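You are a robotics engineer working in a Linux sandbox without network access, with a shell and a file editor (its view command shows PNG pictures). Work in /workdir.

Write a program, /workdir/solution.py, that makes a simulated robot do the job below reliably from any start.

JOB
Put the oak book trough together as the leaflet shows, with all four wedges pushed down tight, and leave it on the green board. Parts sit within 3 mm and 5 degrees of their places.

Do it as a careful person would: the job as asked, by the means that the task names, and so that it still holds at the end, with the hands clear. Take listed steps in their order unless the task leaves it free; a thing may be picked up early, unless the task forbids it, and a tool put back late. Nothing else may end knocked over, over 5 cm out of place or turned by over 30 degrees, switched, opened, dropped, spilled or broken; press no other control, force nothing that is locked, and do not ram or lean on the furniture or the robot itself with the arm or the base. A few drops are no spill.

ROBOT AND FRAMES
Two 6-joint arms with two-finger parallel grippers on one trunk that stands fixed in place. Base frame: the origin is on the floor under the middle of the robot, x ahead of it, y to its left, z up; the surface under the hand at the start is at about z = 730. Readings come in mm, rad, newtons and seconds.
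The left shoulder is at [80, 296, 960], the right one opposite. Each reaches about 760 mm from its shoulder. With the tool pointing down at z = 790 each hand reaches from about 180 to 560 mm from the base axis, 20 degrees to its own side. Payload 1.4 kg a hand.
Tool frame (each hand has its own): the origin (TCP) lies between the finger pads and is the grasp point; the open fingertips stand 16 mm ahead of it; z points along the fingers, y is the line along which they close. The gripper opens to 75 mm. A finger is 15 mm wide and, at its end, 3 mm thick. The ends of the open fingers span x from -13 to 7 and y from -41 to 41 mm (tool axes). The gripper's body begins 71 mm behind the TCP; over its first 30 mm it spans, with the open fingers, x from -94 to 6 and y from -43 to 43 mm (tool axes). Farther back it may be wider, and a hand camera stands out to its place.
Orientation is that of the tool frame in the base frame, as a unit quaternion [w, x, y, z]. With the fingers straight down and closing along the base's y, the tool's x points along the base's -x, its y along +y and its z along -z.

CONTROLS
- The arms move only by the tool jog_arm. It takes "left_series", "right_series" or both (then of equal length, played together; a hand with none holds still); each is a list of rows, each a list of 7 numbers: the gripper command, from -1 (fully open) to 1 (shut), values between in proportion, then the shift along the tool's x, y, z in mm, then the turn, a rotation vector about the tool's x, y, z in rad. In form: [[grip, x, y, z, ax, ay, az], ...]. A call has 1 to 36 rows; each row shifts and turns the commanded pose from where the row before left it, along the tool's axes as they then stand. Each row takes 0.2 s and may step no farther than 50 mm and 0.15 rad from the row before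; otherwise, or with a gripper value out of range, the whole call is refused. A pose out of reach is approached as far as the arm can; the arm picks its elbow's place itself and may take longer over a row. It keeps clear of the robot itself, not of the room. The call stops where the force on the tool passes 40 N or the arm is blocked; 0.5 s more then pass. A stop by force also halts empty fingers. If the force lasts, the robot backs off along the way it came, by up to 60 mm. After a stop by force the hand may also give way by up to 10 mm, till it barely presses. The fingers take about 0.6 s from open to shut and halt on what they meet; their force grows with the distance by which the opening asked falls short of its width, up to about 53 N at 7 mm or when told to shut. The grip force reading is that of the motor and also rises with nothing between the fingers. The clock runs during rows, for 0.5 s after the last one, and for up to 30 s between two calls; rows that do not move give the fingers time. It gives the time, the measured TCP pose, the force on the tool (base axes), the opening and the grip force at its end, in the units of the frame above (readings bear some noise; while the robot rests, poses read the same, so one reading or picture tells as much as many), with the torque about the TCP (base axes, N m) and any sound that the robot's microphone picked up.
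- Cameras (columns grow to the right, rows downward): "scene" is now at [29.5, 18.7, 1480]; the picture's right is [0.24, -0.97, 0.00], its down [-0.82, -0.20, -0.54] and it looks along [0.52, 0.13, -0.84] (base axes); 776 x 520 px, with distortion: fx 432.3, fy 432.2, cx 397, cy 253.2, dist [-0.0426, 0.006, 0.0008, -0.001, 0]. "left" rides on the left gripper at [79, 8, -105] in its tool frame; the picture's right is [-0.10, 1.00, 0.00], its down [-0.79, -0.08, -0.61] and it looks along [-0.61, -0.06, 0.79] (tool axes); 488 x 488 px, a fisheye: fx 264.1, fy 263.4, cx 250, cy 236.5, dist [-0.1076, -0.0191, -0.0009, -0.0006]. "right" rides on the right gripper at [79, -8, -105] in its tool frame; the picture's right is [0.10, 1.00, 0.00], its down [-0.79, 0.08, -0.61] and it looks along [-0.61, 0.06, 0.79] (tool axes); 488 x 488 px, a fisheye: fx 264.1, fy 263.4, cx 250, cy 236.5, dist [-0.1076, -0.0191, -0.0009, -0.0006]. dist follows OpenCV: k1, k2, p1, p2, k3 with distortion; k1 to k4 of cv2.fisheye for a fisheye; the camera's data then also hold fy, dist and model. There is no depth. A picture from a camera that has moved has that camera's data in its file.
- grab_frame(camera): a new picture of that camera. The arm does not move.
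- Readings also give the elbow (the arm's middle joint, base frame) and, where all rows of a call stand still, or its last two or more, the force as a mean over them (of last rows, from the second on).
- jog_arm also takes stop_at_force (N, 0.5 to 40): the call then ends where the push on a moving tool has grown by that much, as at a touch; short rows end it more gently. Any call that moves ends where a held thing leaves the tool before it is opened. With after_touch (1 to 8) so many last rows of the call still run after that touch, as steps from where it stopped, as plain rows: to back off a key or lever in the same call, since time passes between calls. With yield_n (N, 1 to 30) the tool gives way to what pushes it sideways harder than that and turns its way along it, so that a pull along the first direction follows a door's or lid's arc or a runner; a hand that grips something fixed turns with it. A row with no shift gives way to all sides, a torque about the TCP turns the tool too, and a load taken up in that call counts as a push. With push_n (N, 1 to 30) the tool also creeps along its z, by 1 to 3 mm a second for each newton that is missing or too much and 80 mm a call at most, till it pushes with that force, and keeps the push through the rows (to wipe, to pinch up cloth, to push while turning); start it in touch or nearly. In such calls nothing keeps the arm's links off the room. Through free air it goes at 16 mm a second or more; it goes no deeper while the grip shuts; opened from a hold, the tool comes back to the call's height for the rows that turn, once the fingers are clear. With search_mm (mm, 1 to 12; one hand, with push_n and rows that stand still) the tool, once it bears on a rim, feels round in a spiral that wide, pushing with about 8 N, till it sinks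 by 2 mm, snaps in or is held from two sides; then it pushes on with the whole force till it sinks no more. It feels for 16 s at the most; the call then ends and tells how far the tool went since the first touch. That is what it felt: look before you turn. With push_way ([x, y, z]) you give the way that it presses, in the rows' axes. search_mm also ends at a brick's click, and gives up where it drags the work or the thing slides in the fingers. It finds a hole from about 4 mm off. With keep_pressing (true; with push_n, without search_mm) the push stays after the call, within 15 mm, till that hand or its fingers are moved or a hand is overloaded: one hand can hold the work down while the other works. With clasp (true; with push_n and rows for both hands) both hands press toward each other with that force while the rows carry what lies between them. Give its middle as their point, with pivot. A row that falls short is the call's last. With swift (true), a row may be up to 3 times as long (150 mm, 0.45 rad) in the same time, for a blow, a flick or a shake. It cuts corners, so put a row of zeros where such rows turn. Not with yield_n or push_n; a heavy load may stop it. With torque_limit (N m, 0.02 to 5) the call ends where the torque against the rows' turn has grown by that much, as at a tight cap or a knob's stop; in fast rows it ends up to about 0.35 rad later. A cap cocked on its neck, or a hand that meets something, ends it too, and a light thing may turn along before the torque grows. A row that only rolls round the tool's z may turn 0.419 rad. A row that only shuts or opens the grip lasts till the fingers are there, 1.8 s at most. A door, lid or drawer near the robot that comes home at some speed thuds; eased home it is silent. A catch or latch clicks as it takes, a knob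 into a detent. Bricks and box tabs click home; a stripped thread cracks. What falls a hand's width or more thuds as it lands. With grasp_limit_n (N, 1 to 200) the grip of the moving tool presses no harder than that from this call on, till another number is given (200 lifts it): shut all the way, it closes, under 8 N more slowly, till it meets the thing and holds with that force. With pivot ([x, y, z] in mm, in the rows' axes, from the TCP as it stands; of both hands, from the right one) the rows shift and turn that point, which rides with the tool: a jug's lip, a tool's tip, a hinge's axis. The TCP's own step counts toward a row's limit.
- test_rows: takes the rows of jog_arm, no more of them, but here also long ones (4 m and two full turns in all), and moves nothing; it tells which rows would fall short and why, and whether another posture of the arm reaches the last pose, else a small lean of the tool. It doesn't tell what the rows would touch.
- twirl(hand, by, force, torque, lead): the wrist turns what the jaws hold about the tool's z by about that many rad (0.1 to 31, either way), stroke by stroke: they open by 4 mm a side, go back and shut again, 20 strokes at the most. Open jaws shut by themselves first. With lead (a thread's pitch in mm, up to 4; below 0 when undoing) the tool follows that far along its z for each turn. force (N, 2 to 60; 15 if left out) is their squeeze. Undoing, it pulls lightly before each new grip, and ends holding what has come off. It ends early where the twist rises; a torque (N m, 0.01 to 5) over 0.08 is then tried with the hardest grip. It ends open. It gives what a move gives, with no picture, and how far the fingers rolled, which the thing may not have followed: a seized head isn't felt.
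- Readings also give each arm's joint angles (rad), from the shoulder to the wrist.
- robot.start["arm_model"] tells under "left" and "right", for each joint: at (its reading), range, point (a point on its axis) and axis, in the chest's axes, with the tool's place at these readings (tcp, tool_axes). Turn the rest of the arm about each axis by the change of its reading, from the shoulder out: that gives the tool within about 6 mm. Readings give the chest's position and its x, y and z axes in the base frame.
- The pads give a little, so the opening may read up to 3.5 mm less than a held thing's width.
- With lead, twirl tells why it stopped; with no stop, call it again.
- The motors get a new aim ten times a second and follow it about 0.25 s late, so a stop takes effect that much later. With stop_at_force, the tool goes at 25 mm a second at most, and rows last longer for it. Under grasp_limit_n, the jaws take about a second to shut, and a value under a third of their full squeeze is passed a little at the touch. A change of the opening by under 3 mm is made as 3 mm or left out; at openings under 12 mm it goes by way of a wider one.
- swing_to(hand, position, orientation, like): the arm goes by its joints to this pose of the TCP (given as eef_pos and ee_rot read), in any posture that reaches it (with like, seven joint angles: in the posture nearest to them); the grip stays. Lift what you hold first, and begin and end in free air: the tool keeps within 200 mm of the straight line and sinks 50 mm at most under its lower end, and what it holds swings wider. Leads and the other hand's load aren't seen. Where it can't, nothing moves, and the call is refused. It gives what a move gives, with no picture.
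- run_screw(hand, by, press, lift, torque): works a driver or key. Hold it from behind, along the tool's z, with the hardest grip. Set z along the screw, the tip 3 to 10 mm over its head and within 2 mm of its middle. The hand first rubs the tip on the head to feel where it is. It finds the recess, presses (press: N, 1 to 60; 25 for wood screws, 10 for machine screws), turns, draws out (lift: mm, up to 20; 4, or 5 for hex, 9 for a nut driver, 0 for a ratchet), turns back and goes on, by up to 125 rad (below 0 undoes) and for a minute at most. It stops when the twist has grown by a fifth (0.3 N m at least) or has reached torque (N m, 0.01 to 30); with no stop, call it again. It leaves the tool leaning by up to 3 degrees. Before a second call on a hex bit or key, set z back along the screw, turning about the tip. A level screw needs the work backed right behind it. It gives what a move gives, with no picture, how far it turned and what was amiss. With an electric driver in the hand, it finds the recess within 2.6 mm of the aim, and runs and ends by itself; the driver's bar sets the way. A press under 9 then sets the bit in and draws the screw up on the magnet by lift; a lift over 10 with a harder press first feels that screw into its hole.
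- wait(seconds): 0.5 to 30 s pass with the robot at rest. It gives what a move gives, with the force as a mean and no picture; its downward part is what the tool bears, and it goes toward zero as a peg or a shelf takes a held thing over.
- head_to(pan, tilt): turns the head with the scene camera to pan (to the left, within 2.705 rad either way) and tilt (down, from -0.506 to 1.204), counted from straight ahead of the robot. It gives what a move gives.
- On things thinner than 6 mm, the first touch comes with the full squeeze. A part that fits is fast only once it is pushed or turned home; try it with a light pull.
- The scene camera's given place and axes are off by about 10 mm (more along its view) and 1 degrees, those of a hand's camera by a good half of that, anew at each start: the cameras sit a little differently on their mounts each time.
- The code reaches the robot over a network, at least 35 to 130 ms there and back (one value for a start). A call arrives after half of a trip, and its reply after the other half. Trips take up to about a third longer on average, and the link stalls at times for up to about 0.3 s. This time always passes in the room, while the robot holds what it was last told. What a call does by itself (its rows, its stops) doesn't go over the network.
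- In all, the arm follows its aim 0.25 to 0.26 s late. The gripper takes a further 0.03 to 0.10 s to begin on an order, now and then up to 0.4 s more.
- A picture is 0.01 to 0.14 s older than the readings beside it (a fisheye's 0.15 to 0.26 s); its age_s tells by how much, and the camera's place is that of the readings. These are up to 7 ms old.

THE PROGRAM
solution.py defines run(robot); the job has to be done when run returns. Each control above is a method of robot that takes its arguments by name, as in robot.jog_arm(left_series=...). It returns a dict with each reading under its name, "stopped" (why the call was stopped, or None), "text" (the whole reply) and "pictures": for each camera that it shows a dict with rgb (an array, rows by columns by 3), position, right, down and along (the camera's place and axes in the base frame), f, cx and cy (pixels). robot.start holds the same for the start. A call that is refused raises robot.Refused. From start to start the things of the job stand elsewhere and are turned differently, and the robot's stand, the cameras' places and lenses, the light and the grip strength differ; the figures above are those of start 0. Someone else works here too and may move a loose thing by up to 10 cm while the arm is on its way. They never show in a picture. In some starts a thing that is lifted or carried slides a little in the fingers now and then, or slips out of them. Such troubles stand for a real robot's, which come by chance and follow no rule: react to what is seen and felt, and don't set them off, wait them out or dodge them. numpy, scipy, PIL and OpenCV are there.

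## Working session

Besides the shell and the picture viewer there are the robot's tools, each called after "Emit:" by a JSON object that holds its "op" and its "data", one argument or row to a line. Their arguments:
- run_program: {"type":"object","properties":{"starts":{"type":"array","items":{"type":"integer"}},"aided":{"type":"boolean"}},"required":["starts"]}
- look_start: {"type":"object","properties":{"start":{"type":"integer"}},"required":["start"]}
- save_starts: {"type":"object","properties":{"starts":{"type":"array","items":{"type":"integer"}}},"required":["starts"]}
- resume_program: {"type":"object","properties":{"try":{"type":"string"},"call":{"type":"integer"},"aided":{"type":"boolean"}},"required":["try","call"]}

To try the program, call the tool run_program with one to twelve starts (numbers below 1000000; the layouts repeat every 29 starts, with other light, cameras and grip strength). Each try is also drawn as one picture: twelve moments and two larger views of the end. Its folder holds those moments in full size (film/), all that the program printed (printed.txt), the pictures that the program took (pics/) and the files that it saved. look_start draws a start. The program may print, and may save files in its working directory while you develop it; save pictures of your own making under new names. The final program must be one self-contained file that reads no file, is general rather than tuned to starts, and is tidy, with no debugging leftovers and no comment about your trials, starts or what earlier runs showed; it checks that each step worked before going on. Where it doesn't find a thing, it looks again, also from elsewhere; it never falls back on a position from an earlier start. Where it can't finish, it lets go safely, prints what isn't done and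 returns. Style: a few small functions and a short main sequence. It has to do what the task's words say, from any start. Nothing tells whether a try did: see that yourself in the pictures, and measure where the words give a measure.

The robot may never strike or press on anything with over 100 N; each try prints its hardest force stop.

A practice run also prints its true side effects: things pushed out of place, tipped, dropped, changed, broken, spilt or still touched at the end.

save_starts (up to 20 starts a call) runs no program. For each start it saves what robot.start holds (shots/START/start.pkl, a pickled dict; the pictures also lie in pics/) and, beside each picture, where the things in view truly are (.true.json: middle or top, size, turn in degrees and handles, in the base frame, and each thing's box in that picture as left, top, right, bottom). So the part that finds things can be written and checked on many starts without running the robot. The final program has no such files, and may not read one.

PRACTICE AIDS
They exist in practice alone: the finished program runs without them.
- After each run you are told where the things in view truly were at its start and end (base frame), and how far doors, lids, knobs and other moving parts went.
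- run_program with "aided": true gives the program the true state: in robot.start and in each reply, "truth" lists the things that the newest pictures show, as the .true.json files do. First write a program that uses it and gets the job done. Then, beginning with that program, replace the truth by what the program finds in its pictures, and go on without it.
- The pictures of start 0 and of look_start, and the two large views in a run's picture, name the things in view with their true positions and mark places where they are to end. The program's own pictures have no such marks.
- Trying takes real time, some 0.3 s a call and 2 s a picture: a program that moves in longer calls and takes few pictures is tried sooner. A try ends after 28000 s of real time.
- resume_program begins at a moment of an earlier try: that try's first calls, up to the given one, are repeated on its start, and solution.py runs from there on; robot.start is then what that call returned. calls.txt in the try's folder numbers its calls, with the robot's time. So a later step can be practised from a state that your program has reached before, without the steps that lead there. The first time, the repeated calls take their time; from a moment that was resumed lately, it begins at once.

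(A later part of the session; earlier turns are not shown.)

View /tmp/all0.png

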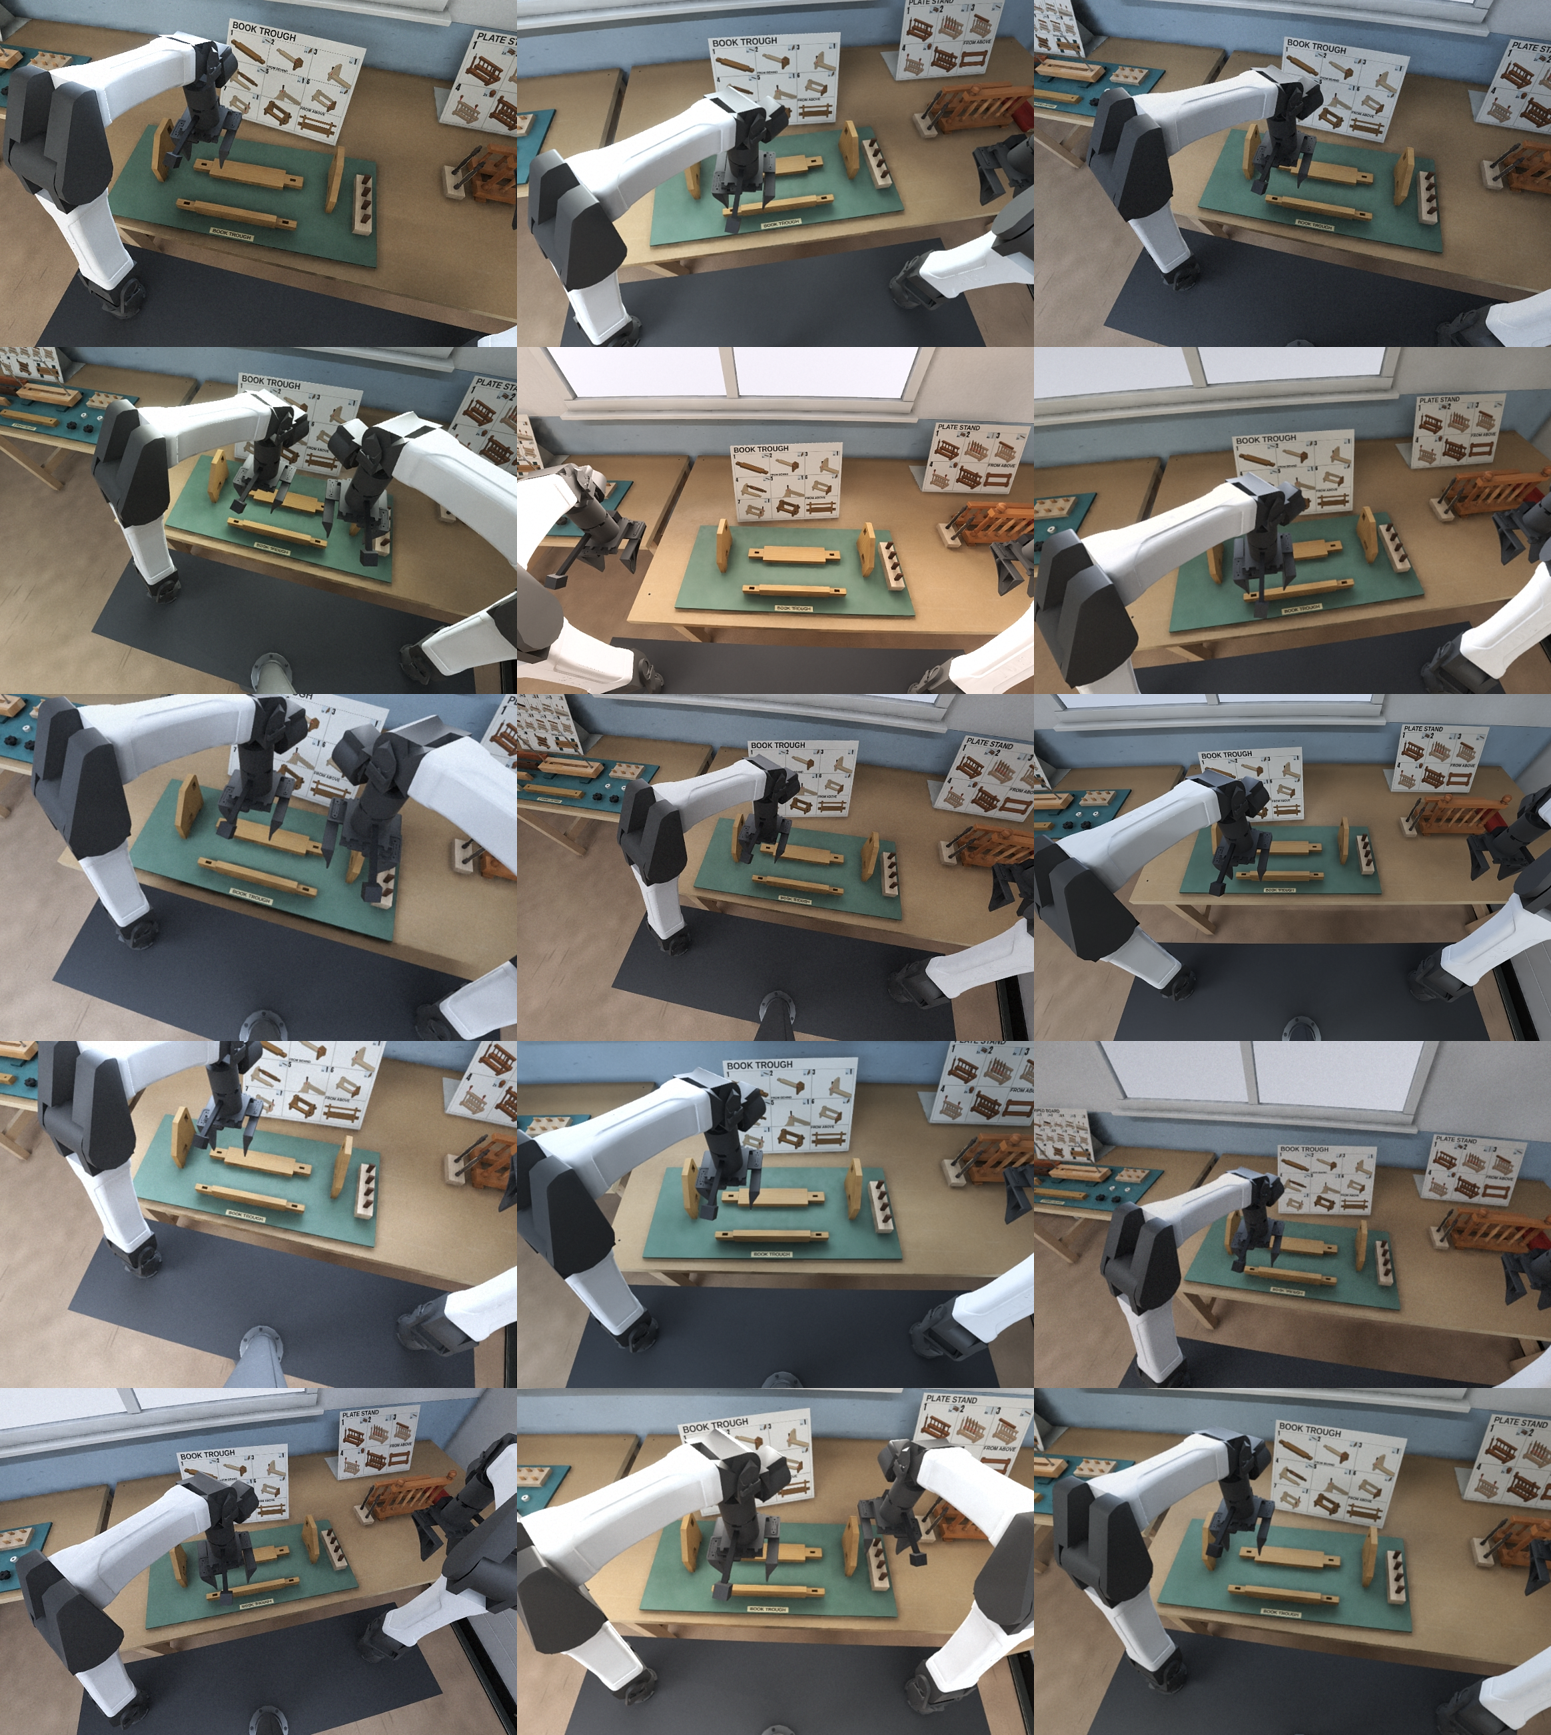

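View /tmp/all1.png

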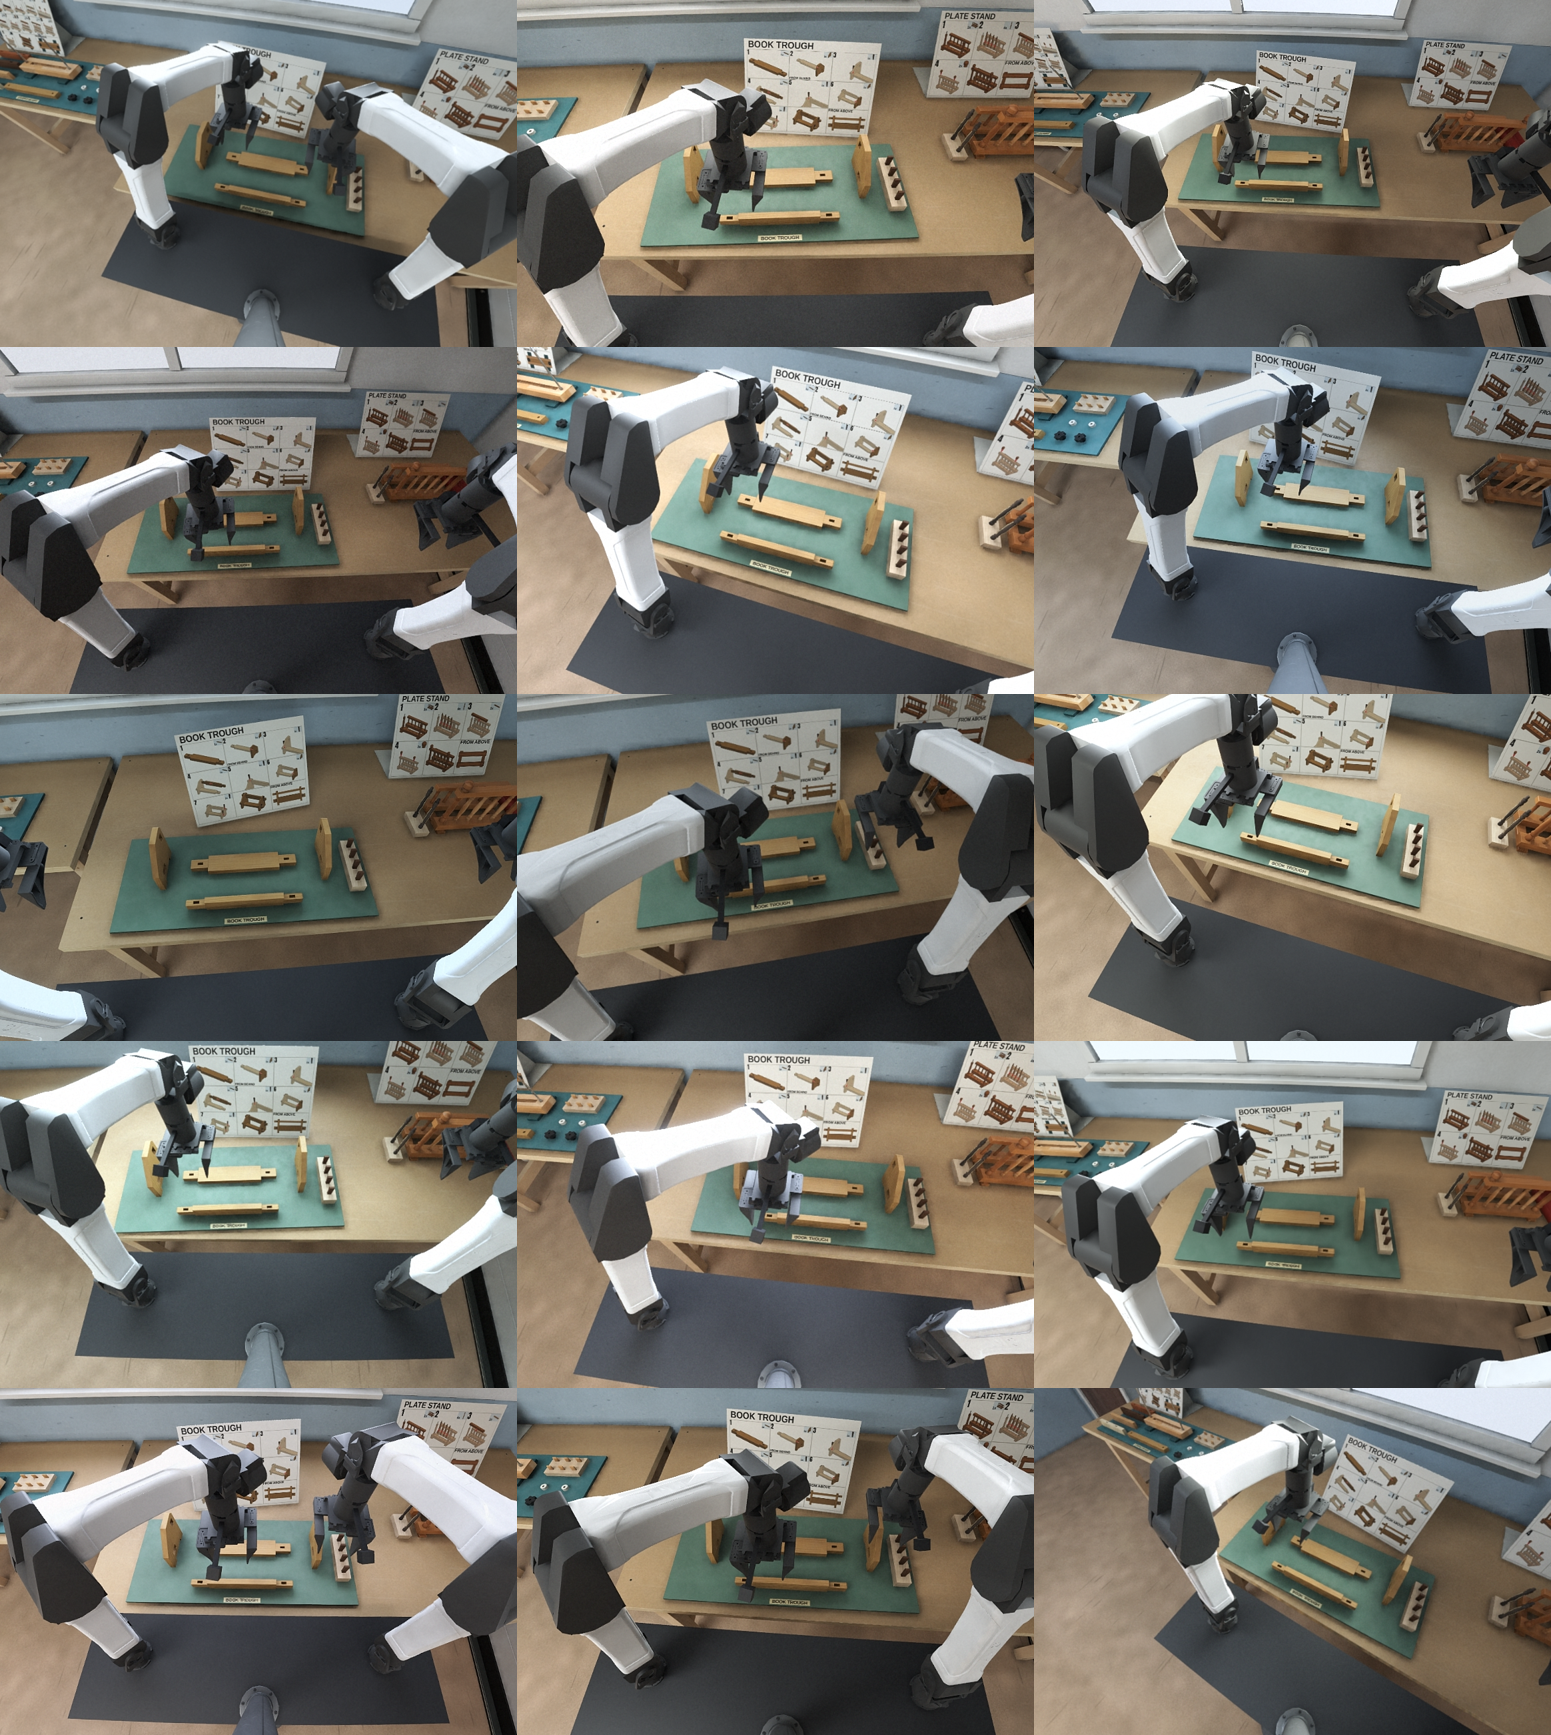

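```bash
mkdir -p /workdir/dev; cd /workdir; cat > dev/base0.py <<'EOF'
import numpy as np, pickle
from scipy.spatial.transform import Rotation as Rot
np.set_printoptions(precision=2, suppress=True, linewidth=160)
def q2R(q): return Rot.from_quat([q[1],q[2],q[3],q[0]]).as_matrix()
def R2q(R):
    q=Rot.from_matrix(R).as_quat(); return [float(q[3]),float(q[0]),float(q[1]),float(q[2])]
def rv(v): return Rot.from_rotvec(v).as_matrix()
DOWN=np.diag([-1.,1,-1])
def ori(yaw=0,pitch=0,roll=0):
    return rv([0,0,np.radians(yaw)])@rv([0,-np.radians(pitch),0])@rv([np.radians(roll),0,0])@DOWN
class Arm:
    def __init__(s,robot,side):
        s.r=robot; s.side=side; s.read(robot.start); s.cp=s.p.copy(); s.cR=s.R.copy(); s.g=-1
    def read(s,r):
        s.p=np.array(r[s.side+'_eef_pos']); s.R=q2R(r[s.side+'_ee_rot']); s.last=r
    def rows(s,p,R,step=35,turn=.12):
        d=np.array(p,float)-s.cp; w=Rot.from_matrix(s.cR.T@R).as_rotvec()
        n=max(1,int(np.ceil(max(np.linalg.norm(d)/step,np.linalg.norm(w)/turn))))
        rows=[];C=s.cR
        for i in range(n):
            rows.append([s.g,*map(float,C.T@d/n),*map(float,w/n)]); C=C@rv(w/n)
        return rows
    def go(s,p,R,**k):
        rows=s.rows(p,R)
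        r=s.r.jog_arm(**{s.side+'_series':rows},**k); s.read(r); s.cp=np.array(p,float); s.cR=R
        print(s.side,'cmd',s.cp,'err',s.p-s.cp,'rot',np.degrees(Rot.from_matrix(s.R@R.T).as_rotvec()),'F',r[s.side+'_ft_force'],r['stopped'],list(r['pictures']), r['time_s'])
        return r
EOF
cat dev/base0.py > solution.py; cat >> solution.py <<'EOF'
def run(robot):
    L=Arm(robot,'left'); R=Arm(robot,'right')
    print(robot.start.keys()); print(dir(robot))
    log=[]
    def shot(c):
        r=robot.grab_frame(camera=c); log.append(r); return r
    r=robot.head_to(pan=-0.03,tilt=1.0); print(r['text'])
    r=shot('scene'); print(r['text']); print(r.get('truth'))
    r=L.go([350,200,1000],ori(0,20)); print(r['text'])
    L.go([480,0,1000],ori(0,30)); shot('left')
    L.go([600,0,950],ori(0,35)); shot('left')
    L.go([640,60,930],ori(0,35)); shot('left')
    L.go([640,-60,930],ori(0,35)); shot('left')
    L.go([450,50,950],ori(0,0)); shot('left')
    L.go([450,50,900],ori(0,-20)); shot('left')
    L.go([450,100,900],ori(90,0)); shot('left')
    L.go([470,150,860],ori(90,0)); shot('left')
    L.go([470,130,850],ori(90,30)); shot('left')
    L.go([470,130,980],ori(90,0)); shot('left')
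    L.go([470,330,980],ori(0,0)); shot('left')
    R.go([400,-400,950],ori(0,0)); shot('right')
    R.go([440,-360,880],ori(0,0)); shot('right')
    R.go([440,-380,900],ori(90,0)); shot('right')
    R.go([440,-380,850],ori(90,0)); shot('right')
    R.go([440,-380,1000],ori(90,0)); shot('right')
    R.go([470,-150,1000],ori(0,0)); shot('right')
    R.go([470,-150,900],ori(-90,0)); shot('right')
    R.go([470,-180,850],ori(-90,30)); shot('right')
    R.go([470,-150,1000],ori(-90,0)); shot('right')
    pickle.dump(log,open('log.pkl','wb'))
EOF
```

```text
(no output)
```

Emit:
{"op": "run_program", "data": {
  "starts": [4],
  "aided": true
}}

```text
start 4: the program ran to its end; ended at 40 s after 43 calls; force stops 0; side effects: none; picture: runs/003_start4/film.png
truly, at the start (base frame, mm): green board top [444.0, -24.0, 740.0], turned -90.0 degrees; trough shelf middle [479.0, -24.0, 749.0], turned -90.0 degrees; trough rail middle [339.0, -24.0, 762.0], turned -90.0 degrees; trough end middle [475.0, 221.0, 808.0], turned -90.0 degrees; dark wedge middle [384.0, -359.0, 777.0], turned -90.0 degrees; dark wedge middle [424.0, -359.0, 777.0], turned -90.0 degrees; trough end middle [474.0, -269.0, 808.0], turned -90.0 degrees; dark wedge middle [464.0, -359.0, 777.0], turned -90.0 degrees; dark wedge middle [504.0, -359.0, 777.0], turned -90.0 degrees; wedge block middle [444.0, -359.0, 755.0], turned -90.0 degrees; split spindle middle [564.0, -635.0, 812.0], turned -90.0 degrees; turned knob middle [575.0, -712.0, 923.0], turned -90.0 degrees; split spindle middle [616.0, -635.0, 812.0], turned 10.0 degrees; spindle middle [575.0, -760.0, 826.0], turned -90.0 degrees; spindle block middle [590.0, -635.0, 741.0], turned -90.0 degrees; top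 rail middle [575.0, -830.0, 896.0], turned -90.0 degrees
truly, at the end (base frame, mm): green board top [444.0, -24.0, 740.0], turned -90.0 degrees; trough shelf middle [479.0, -24.0, 749.0], turned -90.0 degrees; trough rail middle [339.0, -24.0, 762.0], turned -90.0 degrees; trough end middle [475.0, 221.0, 808.0], turned -90.0 degrees; dark wedge middle [384.0, -359.0, 777.0], turned -90.0 degrees; dark wedge middle [424.0, -359.0, 777.0], turned -90.0 degrees; trough end middle [474.0, -265.0, 808.0], turned -90.0 degrees; dark wedge middle [464.0, -359.0, 777.0], turned -90.0 degrees; dark wedge middle [504.0, -359.0, 777.0], turned -90.0 degrees; wedge block middle [444.0, -359.0, 755.0], turned -90.0 degrees; split spindle middle [564.0, -635.0, 812.0], turned -90.0 degrees; book trough parts board middle [444.0, -24.0, 735.0], turned -90.0 degrees; split spindle middle [616.0, -635.0, 812.0], turned 10.0 degrees; turned knob middle [575.0, -712.0, 923.0], turned -90.0 degrees; spindle block middle [590.0, -635.0, 741.0], turned -90.0 degrees

right_finger_force: 0.1
right_joint angles: [-0.843, 0.4, 0.0, 1.45, 1.279, 1.58, -0.831]
right_elbow: [142.1, -392.3, 1203.1]
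left joints allow a turn about the tool's z of: [2.443, -1.745]
chest position: [0.2, -0.0, 960.0]
chest axes: [[1.0, 0.0, 0.0], [0.0, 1.0, 0.0], [0.0, 0.0, 1.0]]
head pan, tilt: [-0.03, 0.998]
left cmd [ 480.    0. 1000.] err [ 4.9 -1.9  7.1] rot [-1.32 -0.96 -0.83] F [-8.6, 7.2, -4.1] None [] 5.2
left cmd [600.   0. 950.] err [-89.7   0.6  41.4] rot [-1.05  3.31  0.27] F [-2.9, 1.4, 0.1] None [] 6.3
left cmd [640.  60. 930.] err [-92.4   7.7  20.1] rot [1.51 5.56 1.68] F [10.0, -6.7, 2.7] None [] 7.5
left cmd [640. -60. 930.] err [-90.2  84.4  46.6] rot [-1.47  1.65 -1.06] F [-2.4, 1.1, 0.5] None [] 8.5
left cmd [450.  50. 950.] err [-90.1  85.9  37.5] rot [0.46 3.78 0.57] F [6.7, -4.3, 2.4] None [] 10.9
left cmd [450.  50. 900.] err [-91.5  86.2  87.9] rot [  0.67 -15.76   0.47] F [1.4, -2.4, 0.9] None [] 11.7
left cmd [450. 100. 900.] err [-96.9  87.4  89.6] rot [ -0.41 -14.38  -2.03] F [3.6, -2.1, 2.2] None [] 15.1
left cmd [470. 150. 860.] err [-88.7  93.  101.7] rot [  0.41 -15.36   1.87] F [0.6, -0.9, 1.9] None [] 16.1
left cmd [470. 130. 850.] err [-82.9  85.1  94.5] rot [ -2.33 -15.1   -1.1 ] F [-4.2, 2.9, -1.7] None [] 17.8
left cmd [470. 130. 980.] err [-109.6   93.8   86.1] rot [  1.54 -16.02   1.46] F [-0.6, -0.5, -2.0] None [] 19.4
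left cmd [470. 330. 980.] err [-117.7   87.9   93.1] rot [  0.23 -15.87   2.41] F [-5.1, -3.2, -4.5] None [] 22.8
right cmd [ 400. -400.  950.] err [ 3.1 -3.5  2.4] rot [-0.23 -1.37  1.03] F [-7.2, 2.1, -2.0] None [] 24.9
right cmd [ 440. -360.  880.] err [-3.6 -2.   3.2] rot [0.34 0.57 0.34] F [-4.5, 0.5, -0.6] None [] 26.1
right cmd [ 440. -380.  900.] err [-1.9  0.8 -7.9] rot [ 0.49  1.46 -1.94] F [6.3, -0.1, 0.4] None [] 29.5
right cmd [ 440. -380.  850.] err [-0.1  1.3  9.2] rot [ 0.24 -0.08 -0.65] F [-0.4, -1.6, 3.0] None [] 30.6
right cmd [ 440. -380. 1000.] err [ 9.8 -0.4 -6.6] rot [ 0.16 -1.62 -0.65] F [-1.6, -0.4, -2.5] None [] 32.2
right cmd [ 470. -150. 1000.] err [  -3.1 -171.9   -0.5] rot [-2.92 -5.6  68.56] F [-10.1, 0.1, -5.9] None [] 33.6
right cmd [ 470. -150.  900.] err [ -21.4 -171.1    6.2] rot [-0.26 -0.95 69.49] F [2.0, -0.5, 1.7] None [] 37.0
right cmd [ 470. -180.  850.] err [  -7.3 -152.6  -14. ] rot [ 3.3  2.7 67.5] F [6.6, -0.6, -1.3] None [] 38.7
right cmd [ 470. -150. 1000.] err [  -0.3 -173.5   -9.9] rot [-6.8  -5.94 67.54] F [-10.5, 1.2, -6.1] None [] 40.3
```

```bash
cd /workdir; ls runs/003_start4 runs/003_start4/*/; head -75 runs/003_start4/printed.txt | cut -c1-400; cat runs/003_start4/calls.txt | cut -c1-200 | head -50
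```

```text
runs/003_start4:
calls.txt
film
film.png
log.pkl
pics
printed.txt
solution.py

runs/003_start4/film/:
00_0s.png
01_1s.png
02_1s.png
03_6s.png
04_12s.png
05_18s.png
06_18s.png
07_23s.png
08_30s.png
09_37s.png
10_37s.png
11_40s.png

runs/003_start4/pics/:
000_left.json
000_left.png
000_right.json
000_right.png
000_scene.json
000_scene.png
002_scene.json
002_scene.png
005_left.json
005_left.png
008_left.json
008_left.png
010_left.json
010_left.png
012_left.json
012_left.png
014_left.json
014_left.png
017_left.json
017_left.png
019_left.json
019_left.png
021_left.json
021_left.png
024_left.json
024_left.png
026_left.json
026_left.png
029_left.json
029_left.png
031_right.json
031_right.png
033_right.json
033_right.png
036_right.json
036_right.png
038_right.json
038_right.png
040_right.json
040_right.png
042_right.json
042_right.png
045_right.json
045_right.png
047_right.json
047_right.png
049_right.json
049_right.png
dict_keys(['stopped', 'text', 'time_s', 'left_eef_pos', 'left_ee_rot', 'left_ft_force', 'left_torque', 'left_opening', 'left_finger_force', 'left_joint angles', 'left_elbow', 'right_eef_pos', 'right_ee_rot', 'right_ft_force', 'right_torque', 'right_opening', 'right_finger_force', 'right_joint angles', 'right_elbow', 'chest position', 'chest axes', 'head pan, tilt', 'truth', 'pictures', 'arm_model'
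['Refused', '__class__', '__delattr__', '__dict__', '__dir__', '__doc__', '__eq__', '__firstlineno__', '__format__', '__ge__', '__getattr__', '__getattribute__', '__getstate__', '__gt__', '__hash__', '__init__', '__init_subclass__', '__le__', '__lt__', '__module__', '__ne__', '__new__', '__reduce__', '__reduce_ex__', '__repr__', '__setattr__', '__sizeof__', '__static_attributes__', '__str__', '__s
time_s: 1.1
left_eef_pos: [292.9, 410.6, 980.1]
left_ee_rot: [-0.008, -0.006, 1.0, 0.001]
left_ft_force: [-0.1, -0.3, -0.7]
left_torque: [-0.04, 0.02, 0.02]
left_opening: 75.1
left_finger_force: 0.1
left_joint angles: [-0.377, 0.112, 0.0, 1.709, 1.335, 1.578, -0.365]
left_elbow: [106.0, 318.0, 1222.0]
right_eef_pos: [266.3, -582.5, 953.1]
right_ee_rot: [0.001, 0.006, 1.0, -0.008]
right_ft_force: [-0.7, -0.6, 0.2]
right_torque: [-0.04, 0.0, 0.02]
right_opening: 75.1
right_finger_force: 0.1
right_joint angles: [-0.843, 0.4, 0.0, 1.45, 1.279, 1.58, -0.831]
right_elbow: [142.1, -392.3, 1203.1]
chest position: [0.2, -0.0, 960.0]
chest axes: [[1.0, 0.0, 0.0], [0.0, 1.0, 0.0], [0.0, 0.0, 1.0]]
head pan, tilt: [-0.03, 0.998]
taken
[{'name': 'green board', 'top': [444.0, -24.0, 740.0], 'size': [760.0, 330.0], 'yaw': -90.0}, {'name': 'trough shelf', 'centre': [479.0, -24.0, 749.0], 'size': [328.0, 58.0, 18.0], 'yaw': -90.0, 'tilt': 0, 'foot_top_z': [740.0, 758.0]}, {'name': 'trough rail', 'centre': [339.0, -24.0, 762.0], 'size': [328.0, 18.0, 44.0], 'yaw': -90.0, 'tilt': 0, 'foot_top_z': [740.0, 784.0]}, {'name': 'trough end'
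left cmd [ 350.  200. 1000.] err [-8.1  1.4 -2.6] rot [-0.25  1.36 -1.9 ] F [-4.8, 1.8, -3.5] None [] 3.2
time_s: 3.2
left_eef_pos: [341.9, 201.4, 997.4]
left_ee_rot: [0.162, 0.016, 0.987, -0.005]
left_ft_force: [-4.8, 1.8, -3.5]
left_torque: [0.04, 0.06, -0.11]
left_opening: 75.1
left_finger_force: 0.0
left_joint angles: [0.346, -0.026, 0.0, 1.777, 1.08, 1.665, 0.298]
left_elbow: [72.2, 295.9, 1223.9]
right_eef_pos: [266.3, -582.5, 953.1]
right_ee_rot: [0.001, 0.006, 1.0, -0.008]
right_ft_force: [-0.5, 0.0, 0.1]
right_torque: [-0.05, 0.02, -0.03]
right_opening: 75.1
right_finger_force: 0.1
right_joint angles: [-0.843, 0.4, 0.0, 1.45, 1.279, 1.58, -0.831]
right_elbow: [142.1, -392.3, 1203.1]
left joints allow a turn about the tool's z of: [2.443, -1.745]
chest position: [0.2, -0.0, 960.0]
chest axes: [[1.0, 0.0, 0.0], [0.0, 1.0, 0.0], [0.0, 0.0, 1.0]]
head pan, tilt: [-0.03, 0.998]
left cmd [ 480.    0. 1000.] err [ 4.9 -1.9  7.1] rot [-1.32 -0.96 -0.83] F [-8.6, 7.2, -4.1] None [] 5.2
left cmd [600.   0. 950.] err [-89.7   0.6  41.4] rot [-1.05  3.31  0.27] F [-2.9, 1.4, 0.1] None [] 6.3
left cmd [640.  60. 930.] err [-92.4   7.7  20.1] rot [1.51 5.56 1.68] F [10.0, -6.7, 2.7] None [] 7.5
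left cmd [640. -60. 930.] err [-90.2  84.4  46.6] rot [-1.47  1.65 -1.06] F [-2.4, 1.1, 0.5] None [] 8.5
left cmd [450.  50. 950.] err [-90.1  85.9  37.5] rot [0.46 3.78 0.57] F [6.7, -4.3, 2.4] None [] 10.9
left cmd [450.  50. 900.] err [-91.5  86.2  87.9] rot [  0.67 -15.76   0.47] F [1.4, -2.4, 0.9] None [] 11.7
left cmd [450. 100. 900.] err [-96.9  87.4  89.6] rot [ -0.41 -14.38  -2.03] F [3.6, -2.1, 2.2] None [] 15.1
left cmd [470. 150. 860.] err [-88.7  93.  101.7] rot [  0.41 -15.36   1.87] F [0.6, -0.9, 1.9] None [] 16.1
left cmd [470. 130. 850.] err [-82.9  85.1  94.5] rot [ -2.33 -15.1   -1.1 ] F [-4.2, 2.9, -1.7] None [] 17.8
left cmd [470. 130. 980.] err [-109.6   93.8   86.1] rot [  1.54 -16.02   1.46] F [-0.6, -0.5, -2.0] None [] 19.4
left cmd [470. 330. 980.] err [-117.7   87.9   93.1] rot [  0.23 -15.87   2.41] F [-5.1, -3.2, -4.5] None [] 22.8
right cmd [ 400. -400.  950.] err [ 3.1 -3.5  2.4] rot [-0.23 -1.37  1.03] F [-7.2, 2.1, -2.0] None [] 24.9
right cmd [ 440. -360.  880.] err [-3.6 -2.   3.2] rot [0.34 0.57 0.34] F [-4.5, 0.5, -0.6] None [] 26.1
right cmd [ 440. -380.  900.] err [-1.9  0.8 -7.9] rot [ 0.49  1.46 -1.94] F [6.3, -0.1, 0.4] None [] 29.5
right cmd [ 440. -380.  850.] err [-0.1  1.3  9.2] rot [ 0.24 -0.08 -0.65] F [-0.4, -1.6, 3.0] None [] 30.6
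right cmd [ 440. -380. 1000.] err [ 9.8 -0.4 -6.6] rot [ 0.16 -1.62 -0.65] F [-1.6, -0.4, -2.5] None [] 32.2
right cmd [ 470. -150. 1000.] err [  -3.1 -171.9   -0.5] rot [-2.92 -5.6  68.56] F [-10.1, 0.1, -5.9] None [] 33.6
right cmd [ 470. -150.  900.] err [ -21.4 -171.1    6.2] rot [-0.26 -0.95 69.49] F [2.0, -0.5, 1.7] None [] 37.0
right cmd [ 470. -180.  850.] err [  -7.3 -152.6  -14. ] rot [ 3.3  2.7 67.5] F [6.6, -0.6, -1.3] None [] 38.7
right cmd [ 470. -150. 1000.] err [  -0.3 -173.5   -9.9] rot [-6.8  -5.94 67.54] F [-10.5, 1.2, -6.1] None [] 40.3
1 1.1 s head_to
2 1.2 s grab_frame
3 3.2 s jog_arm
4 5.2 s jog_arm
5 5.3 s grab_frame
6 6.3 s jog_arm
7 6.3 s grab_frame
8 7.5 s jog_arm
9 7.5 s grab_frame
10 8.5 s jog_arm
11 8.6 s grab_frame
12 10.9 s jog_arm
13 10.9 s grab_frame
14 11.7 s jog_arm
15 11.8 s grab_frame
16 15.1 s jog_arm
17 15.2 s grab_frame
18 16.1 s jog_arm
19 16.2 s grab_frame
20 17.8 s jog_arm
21 17.8 s grab_frame
22 19.4 s jog_arm
23 19.5 s grab_frame
24 22.8 s jog_arm
25 22.9 s grab_frame
26 24.9 s jog_arm
27 24.9 s grab_frame
28 26.1 s jog_arm
29 26.1 s grab_frame
30 29.5 s jog_arm
31 29.6 s grab_frame
32 30.6 s jog_arm
33 30.6 s grab_frame
34 32.2 s jog_arm
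35 32.2 s grab_frame
36 33.6 s jog_arm
37 33.7 s grab_frame
38 37.0 s jog_arm
39 37.1 s grab_frame
40 38.7 s jog_arm
41 38.7 s grab_frame
42 40.3 s jog_arm
43 40.4 s grab_frame
```

View /workdir/runs/003_start4/film.png

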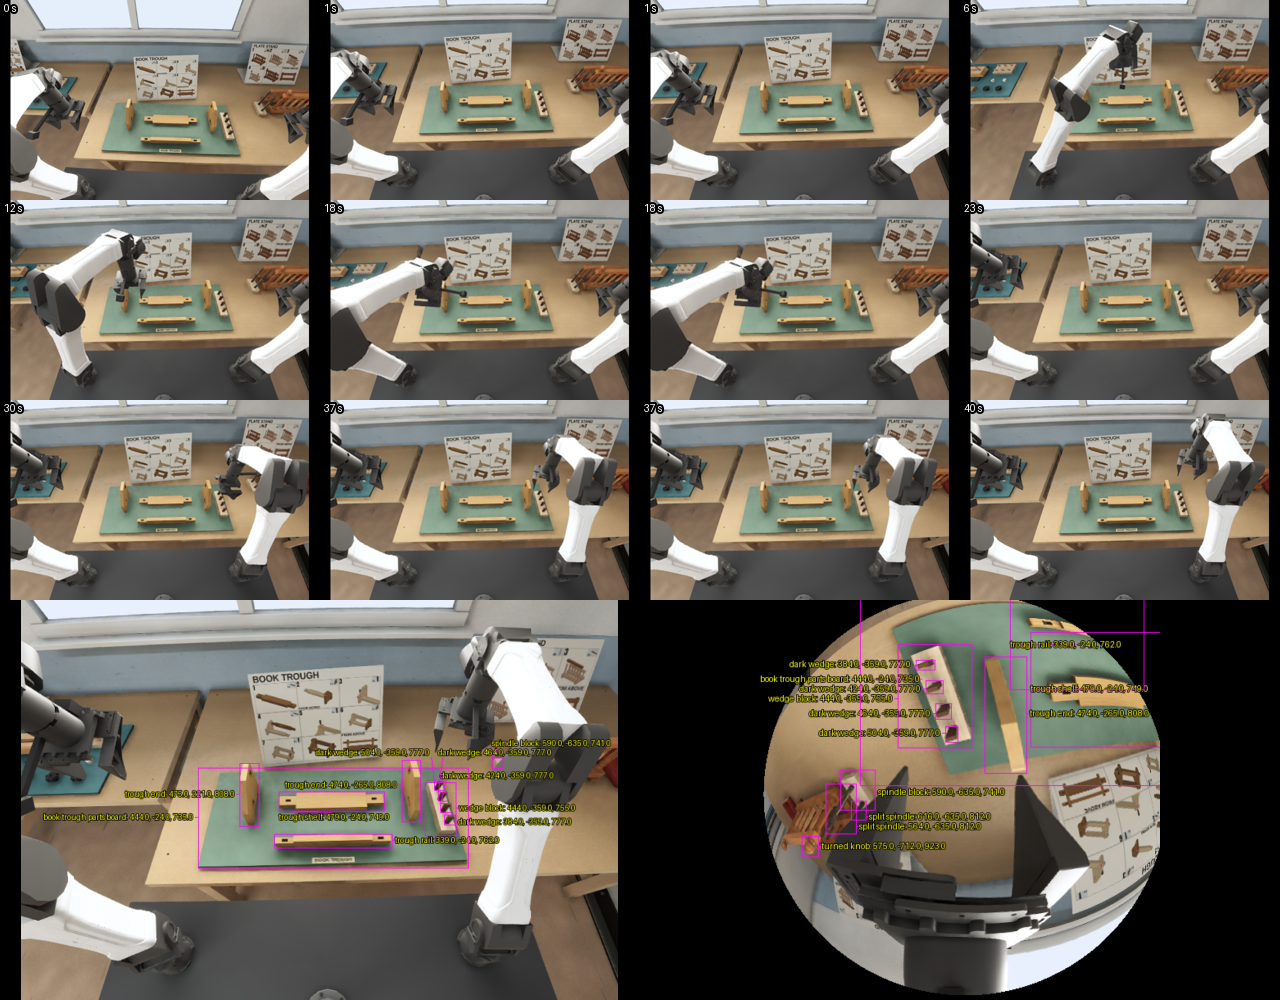

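```bash
cd /workdir; cat > dev/mont.py <<'EOF'
import sys
from PIL import Image, ImageDraw
def mont(files,out,cols=3,scale=1.0,rot=False):
    ims=[Image.open(f).convert('RGB') if isinstance(f,str) else Image.fromarray(f) for f in files]
    if rot: ims=[i.rotate(180) for i in ims]
    ims=[i.resize((int(i.width*scale),int(i.height*scale)),Image.LANCZOS) for i in ims]
    w=max(i.width for i in ims);h=max(i.height for i in ims)
    W=Image.new('RGB',(w*min(cols,len(ims)),h*((len(ims)+cols-1)//cols)))
    for k,(i,f) in enumerate(zip(ims,files)):
        W.paste(i,((k%cols)*w,(k//cols)*h))
        ImageDraw.Draw(W).text(((k%cols)*w+3,(k//cols)*h+3),f.split('/')[-1] if isinstance(f,str) else str(k),fill=(255,255,0))
    W.save(out)
if __name__=='__main__':
    mont(sys.argv[4:],sys.argv[1],int(sys.argv[2]),float(sys.argv[3]))
EOF
cd runs/003_start4/pics; python3 /workdir/dev/mont.py /tmp/m.png 3 1 008_left.png 010_left.png 019_left.png 024_left.png 033_right.png 038_right.png
```

```text
(no output)
```

View /tmp/m.png

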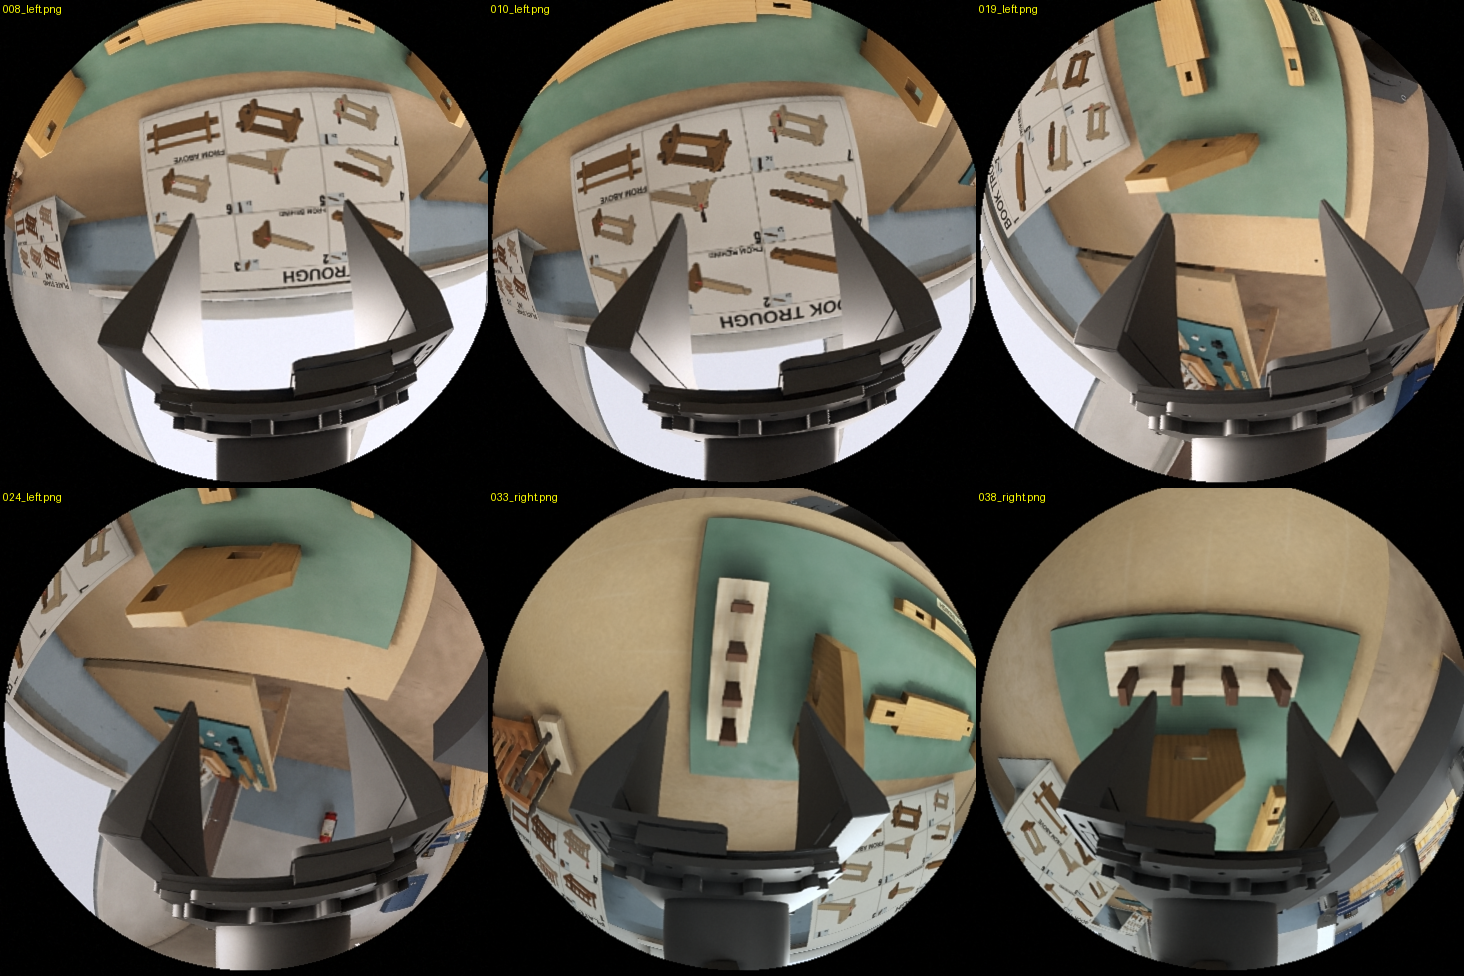

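```bash
cd /workdir; cat > dev/kin.py <<'EOF'
import numpy as np, pickle
from scipy.spatial.transform import Rotation as Rot
from scipy.optimize import least_squares
np.set_printoptions(precision=2, suppress=True, linewidth=160)
def rv(v): return Rot.from_rotvec(v).as_matrix()
DOWN=np.diag([-1.,1,-1])
def ori(yaw=0,pitch=0,roll=0):
    return rv([0,0,np.radians(yaw)])@rv([0,-np.radians(pitch),0])@rv([np.radians(roll),0,0])@DOWN
class Kin:
    def __init__(s,start,side):
        m=start['arm_model'][side]; J=[0,1,3,4,5,6]
        s.at=np.array(m['at'])[J]; s.rng=np.array(m['range'])[J]; s.pt=np.array(m['point'])[J]+[0,0,960]
        s.ax=np.array(m['axis'])[J]; s.ax/=np.linalg.norm(s.ax,axis=1)[:,None]; s.tcp=np.array(m['tcp'])+[0,0,960]
        U,_,V=np.linalg.svd(np.array(m['tool_axes']).T); s.R0=U@V
    def fk(s,q,full=False):
        R=np.eye(3);t=np.zeros(3);P=[];A=[]
        for a,p,d in zip(s.ax,s.pt,q-s.at):
            P.append(R@p+t);A.append(R@a)
            Q=rv(a*d); t=R@(p-Q@p)+t; R=R@Q
        if full: return R@s.tcp+t,R@s.R0,np.array(P),np.array(A)
        return R@s.tcp+t,R@s.R0
    def ik(s,p,R,q0=None):
        q=s.at.copy() if q0 is None else q0.copy()
        for i in range(60):
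            a,B,P,A=s.fk(q,True)
            e=np.r_[p-a,200*Rot.from_matrix(R@B.T).as_rotvec()]
            if np.linalg.norm(e)<.05: break
            J=np.vstack([np.cross(A,a-P).T,200*A.T])
            d=np.linalg.solve(J.T@J+100*np.eye(6),J.T@e); d*=min(1,.3/max(abs(d).max(),1e-9))
            q=np.clip(q+d,s.rng[:,0],s.rng[:,1])
        return q,np.linalg.norm(e)
EOF
cat > /tmp/t.py <<'EOF'
import sys; sys.path.insert(0,'/workdir/dev')
from kin import *
st=pickle.load(open('/workdir/shots/4/start.pkl','rb'))
log=pickle.load(open('/workdir/runs/003_start4/log.pkl','rb'))
for side in ['left','right']:
    K=Kin(st,side)
    for r in log[::3]:
        q=np.array(r[side+'_joint angles'])[[0,1,3,4,5,6]]
        p,R=K.fk(q); qq=r[side+'_ee_rot']
        print(side,q,p-r[side+'_eef_pos'],np.degrees(Rot.from_matrix(R@Rot.from_quat([*qq[1:],qq[0]]).as_matrix().T).as_rotvec()))
K=Kin(st,'left')
print(K.fk(np.array([0,0,np.pi/2,np.pi/2,np.pi/2,0]),True))
for yaw in [0,90,-90]:
  for z in [780,850,920]:
    print('left yaw',yaw,'z',z, 'max x at y=',end=' ')
    for y in range(-300,501,100):
        xs=[x for x in range(260,760,20) if K.ik(np.array([x,y,z]),ori(yaw))[1]<1]
        print(f'{y}:{(min(xs),max(xs)) if xs else None}',end=' ')
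    print()
EOF
python3 /tmp/t.py
```

```text
Traceback (most recent call last):
  File "/tmp/t.py", line 8, in <module>
    q=np.array(r[side+'_joint angles'])[[0,1,3,4,5,6]]
               ~^^^^^^^^^^^^^^^^^^^^^^
KeyError: 'left_joint angles'
```

```bash
cd /workdir; python3 - <<'EOF'
import pickle
log=pickle.load(open('/workdir/runs/003_start4/log.pkl','rb'))
print(log[1].keys(), log[1]['text'], {k:v for k,v in log[1]['pictures']['left'].items() if k!='rgb'})
print(log[1]['truth'])
EOF
sed -i '/^for side in/,/^K=Kin/{/^K=Kin/!d}' /tmp/t.py; python3 /tmp/t.py
```

```text
dict_keys(['stopped', 'text', 'taken', 'truth', 'pictures']) taken {'position': array([ 362.6,    9.3, 1055.6]), 'right': array([0.0966, 0.9948, 0.0304]), 'down': array([ 0.3613, -0.0635,  0.9303]), 'along': array([ 0.9274, -0.0788, -0.3655]), 'f': 264.1, 'cx': 250.0, 'cy': 236.5, 'fy': 263.4, 'dist': array([-0.1076, -0.0191, -0.0009, -0.0006]), 'model': 'fisheye', 'age_s': 0.193}
[{'name': 'green board', 'top': [444.0, -24.0, 740.0], 'size': [760.0, 330.0], 'yaw': -90.0}, {'name': 'trough shelf', 'centre': [479.0, -24.0, 749.0], 'size': [328.0, 58.0, 18.0], 'yaw': -90.0, 'tilt': 0, 'foot_top_z': [740.0, 758.0]}, {'name': 'trough rail', 'centre': [339.0, -24.0, 762.0], 'size': [328.0, 18.0, 44.0], 'yaw': -90.0, 'tilt': 0, 'foot_top_z': [740.0, 784.0]}, {'name': 'trough end', 'centre': [475.0, 221.0, 808.0], 'size': [18.0, 140.0, 135.0], 'yaw': -90.0, 'tilt': 0, 'foot_top_z': [740.0, 875.0]}, {'name': 'dark wedge', 'centre': [384.0, -359.0, 777.0], 'size': [17.0, 8.0, 64.0], 'yaw': -90.0, 'tilt': 0, 'foot_top_z': [745.0, 809.0]}, {'name': 'dark wedge', 'centre': [424.0, -359.0, 777.0], 'size': [17.0, 8.0, 64.0], 'yaw': -90.0, 'tilt': 0, 'foot_top_z': [745.0, 809.0]}, {'name': 'trough end', 'centre':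 [474.0, -269.0, 808.0], 'size': [18.0, 140.0, 135.0], 'yaw': -90.0, 'tilt': 0, 'foot_top_z': [740.0, 875.0]}, {'name': 'dark wedge', 'centre': [464.0, -359.0, 777.0], 'size': [17.0, 8.0, 64.0], 'yaw': -90.0, 'tilt': 0, 'foot_top_z': [745.0, 809.0]}, {'name': 'dark wedge', 'centre': [504.0, -359.0, 777.0], 'size': [17.0, 8.0, 64.0], 'yaw': -90.0, 'tilt': 0, 'foot_top_z': [745.0, 809.0]}, {'name': 'book trough parts board', 'centre': [444.0, -24.0, 735.0], 'size': [760.0, 330.0, 10.0], 'yaw': -90.0, 'tilt': 0, 'foot_top_z': [730.0, 740.0]}, {'name': 'book trough leaflet', 'centre': [749.0, 7.0, 863.0], 'size': [420.0, 193.0, 265.0], 'yaw': -85.0, 'tilt': 0, 'foot_top_z': [730.0, 995.0]}, {'name': 'wedge block', 'centre': [444.0, -359.0, 755.0], 'size': [44.0, 170.0, 30.0], 'yaw': -90.0, 'tilt': 0, 'foot_top_z': [740.0, 770.0]}, {'name': 'split spindle', 'centre': [564.0, -635.0, 812.0], 'size': [13.0, 13.0, 148.0], 'yaw': -90.0, 'tilt': 0, 'foot_top_z': [738.0, 886.0]}, {'name': 'turned knob', 'centre': [575.0, -712.0, 923.0], 'size': [29.0, 29.0, 34.0], 'yaw': -90.0, 'tilt': 0, 'foot_top_z': [906.0, 940.0]}, {'name': 'split spindle', 'centre': [616.0, -635.0, 812.0], 'size': [13.0, 13.0, 148.0], 'yaw': 10.0, 'tilt': 0, 'foot_top_z': [738.0, 886.0]}, {'name': 'spindle', 'centre': [575.0, -760.0, 826.0], 'size': [13.0, 13.0, 148.0], 'yaw': -90.0, 'tilt': 0, 'foot_top_z': [752.0, 900.0]}]
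(array([ 280.96,  300.  , 1043.67]), array([[-1., -0., -0.],
       [-0.,  1.,  0.],
       [ 0.,  0., -1.]]), array([[  60.  ,  300.  ,  919.1 ],
       [  79.98,  299.93,  960.  ],
       [  80.04,  300.02, 1223.97],
       [ 325.04,  299.94, 1284.  ],
       [ 364.51,  299.98, 1209.95],
       [ 324.98,  299.99, 1174.69]]), array([[ 0.,  0., -1.],
       [ 0.,  1.,  0.],
       [ 0.,  1., -0.],
       [ 0.,  1., -0.],
       [ 1.,  0.,  0.],
       [-0., -0.,  1.]]))
left yaw 0 z 780 max x at y= -300:None -200:None -100:(260, 360) 0:(260, 440) 100:(260, 500) 200:(260, 540) 300:(260, 540) 400:(260, 540) 500:(260, 500) 
left yaw 0 z 850 max x at y= -300:None -200:None -100:(260, 340) 0:(260, 420) 100:(260, 480) 200:(260, 520) 300:(260, 520) 400:(260, 520) 500:(260, 480) 
left yaw 0 z 920 max x at y= -300:None -200:None -100:(260, 280) 0:(260, 380) 100:(260, 440) 200:(260, 480) 300:(260, 500) 400:(260, 480) 500:(260, 440) 
left yaw 90 z 780 max x at y= -300:None -200:None -100:None 0:None 100:(360, 560) 200:(260, 580) 300:(260, 580) 400:(260, 560) 500:(260, 520) 
left yaw 90 z 850 max x at y= -300:None -200:None -100:None 0:None 100:(360, 540) 200:(260, 560) 300:(260, 560) 400:(260, 540) 500:(260, 500) 
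left yaw 90 z 920 max x at y= -300:None -200:None -100:None 0:None 100:(360, 500) 200:(260, 540) 300:(260, 540) 400:(260, 520) 500:(260, 460) 
left yaw -90 z 780 max x at y= -300:None -200:None -100:(260, 340) 0:(260, 460) 100:(260, 520) 200:(260, 560) 300:(260, 580) 400:(260, 580) 500:(360, 560) 
left yaw -90 z 850 max x at y= -300:None -200:None -100:(260, 320) 0:(260, 440) 100:(260, 500) 200:(260, 540) 300:(260, 560) 400:(260, 560) 500:(360, 540) 
left yaw -90 z 920 max x at y= -300:None -200:None -100:None 0:(260, 400) 100:(260, 460) 200:(260, 520) 300:(260, 540) 400:(260, 540) 500:(360, 500) 
```

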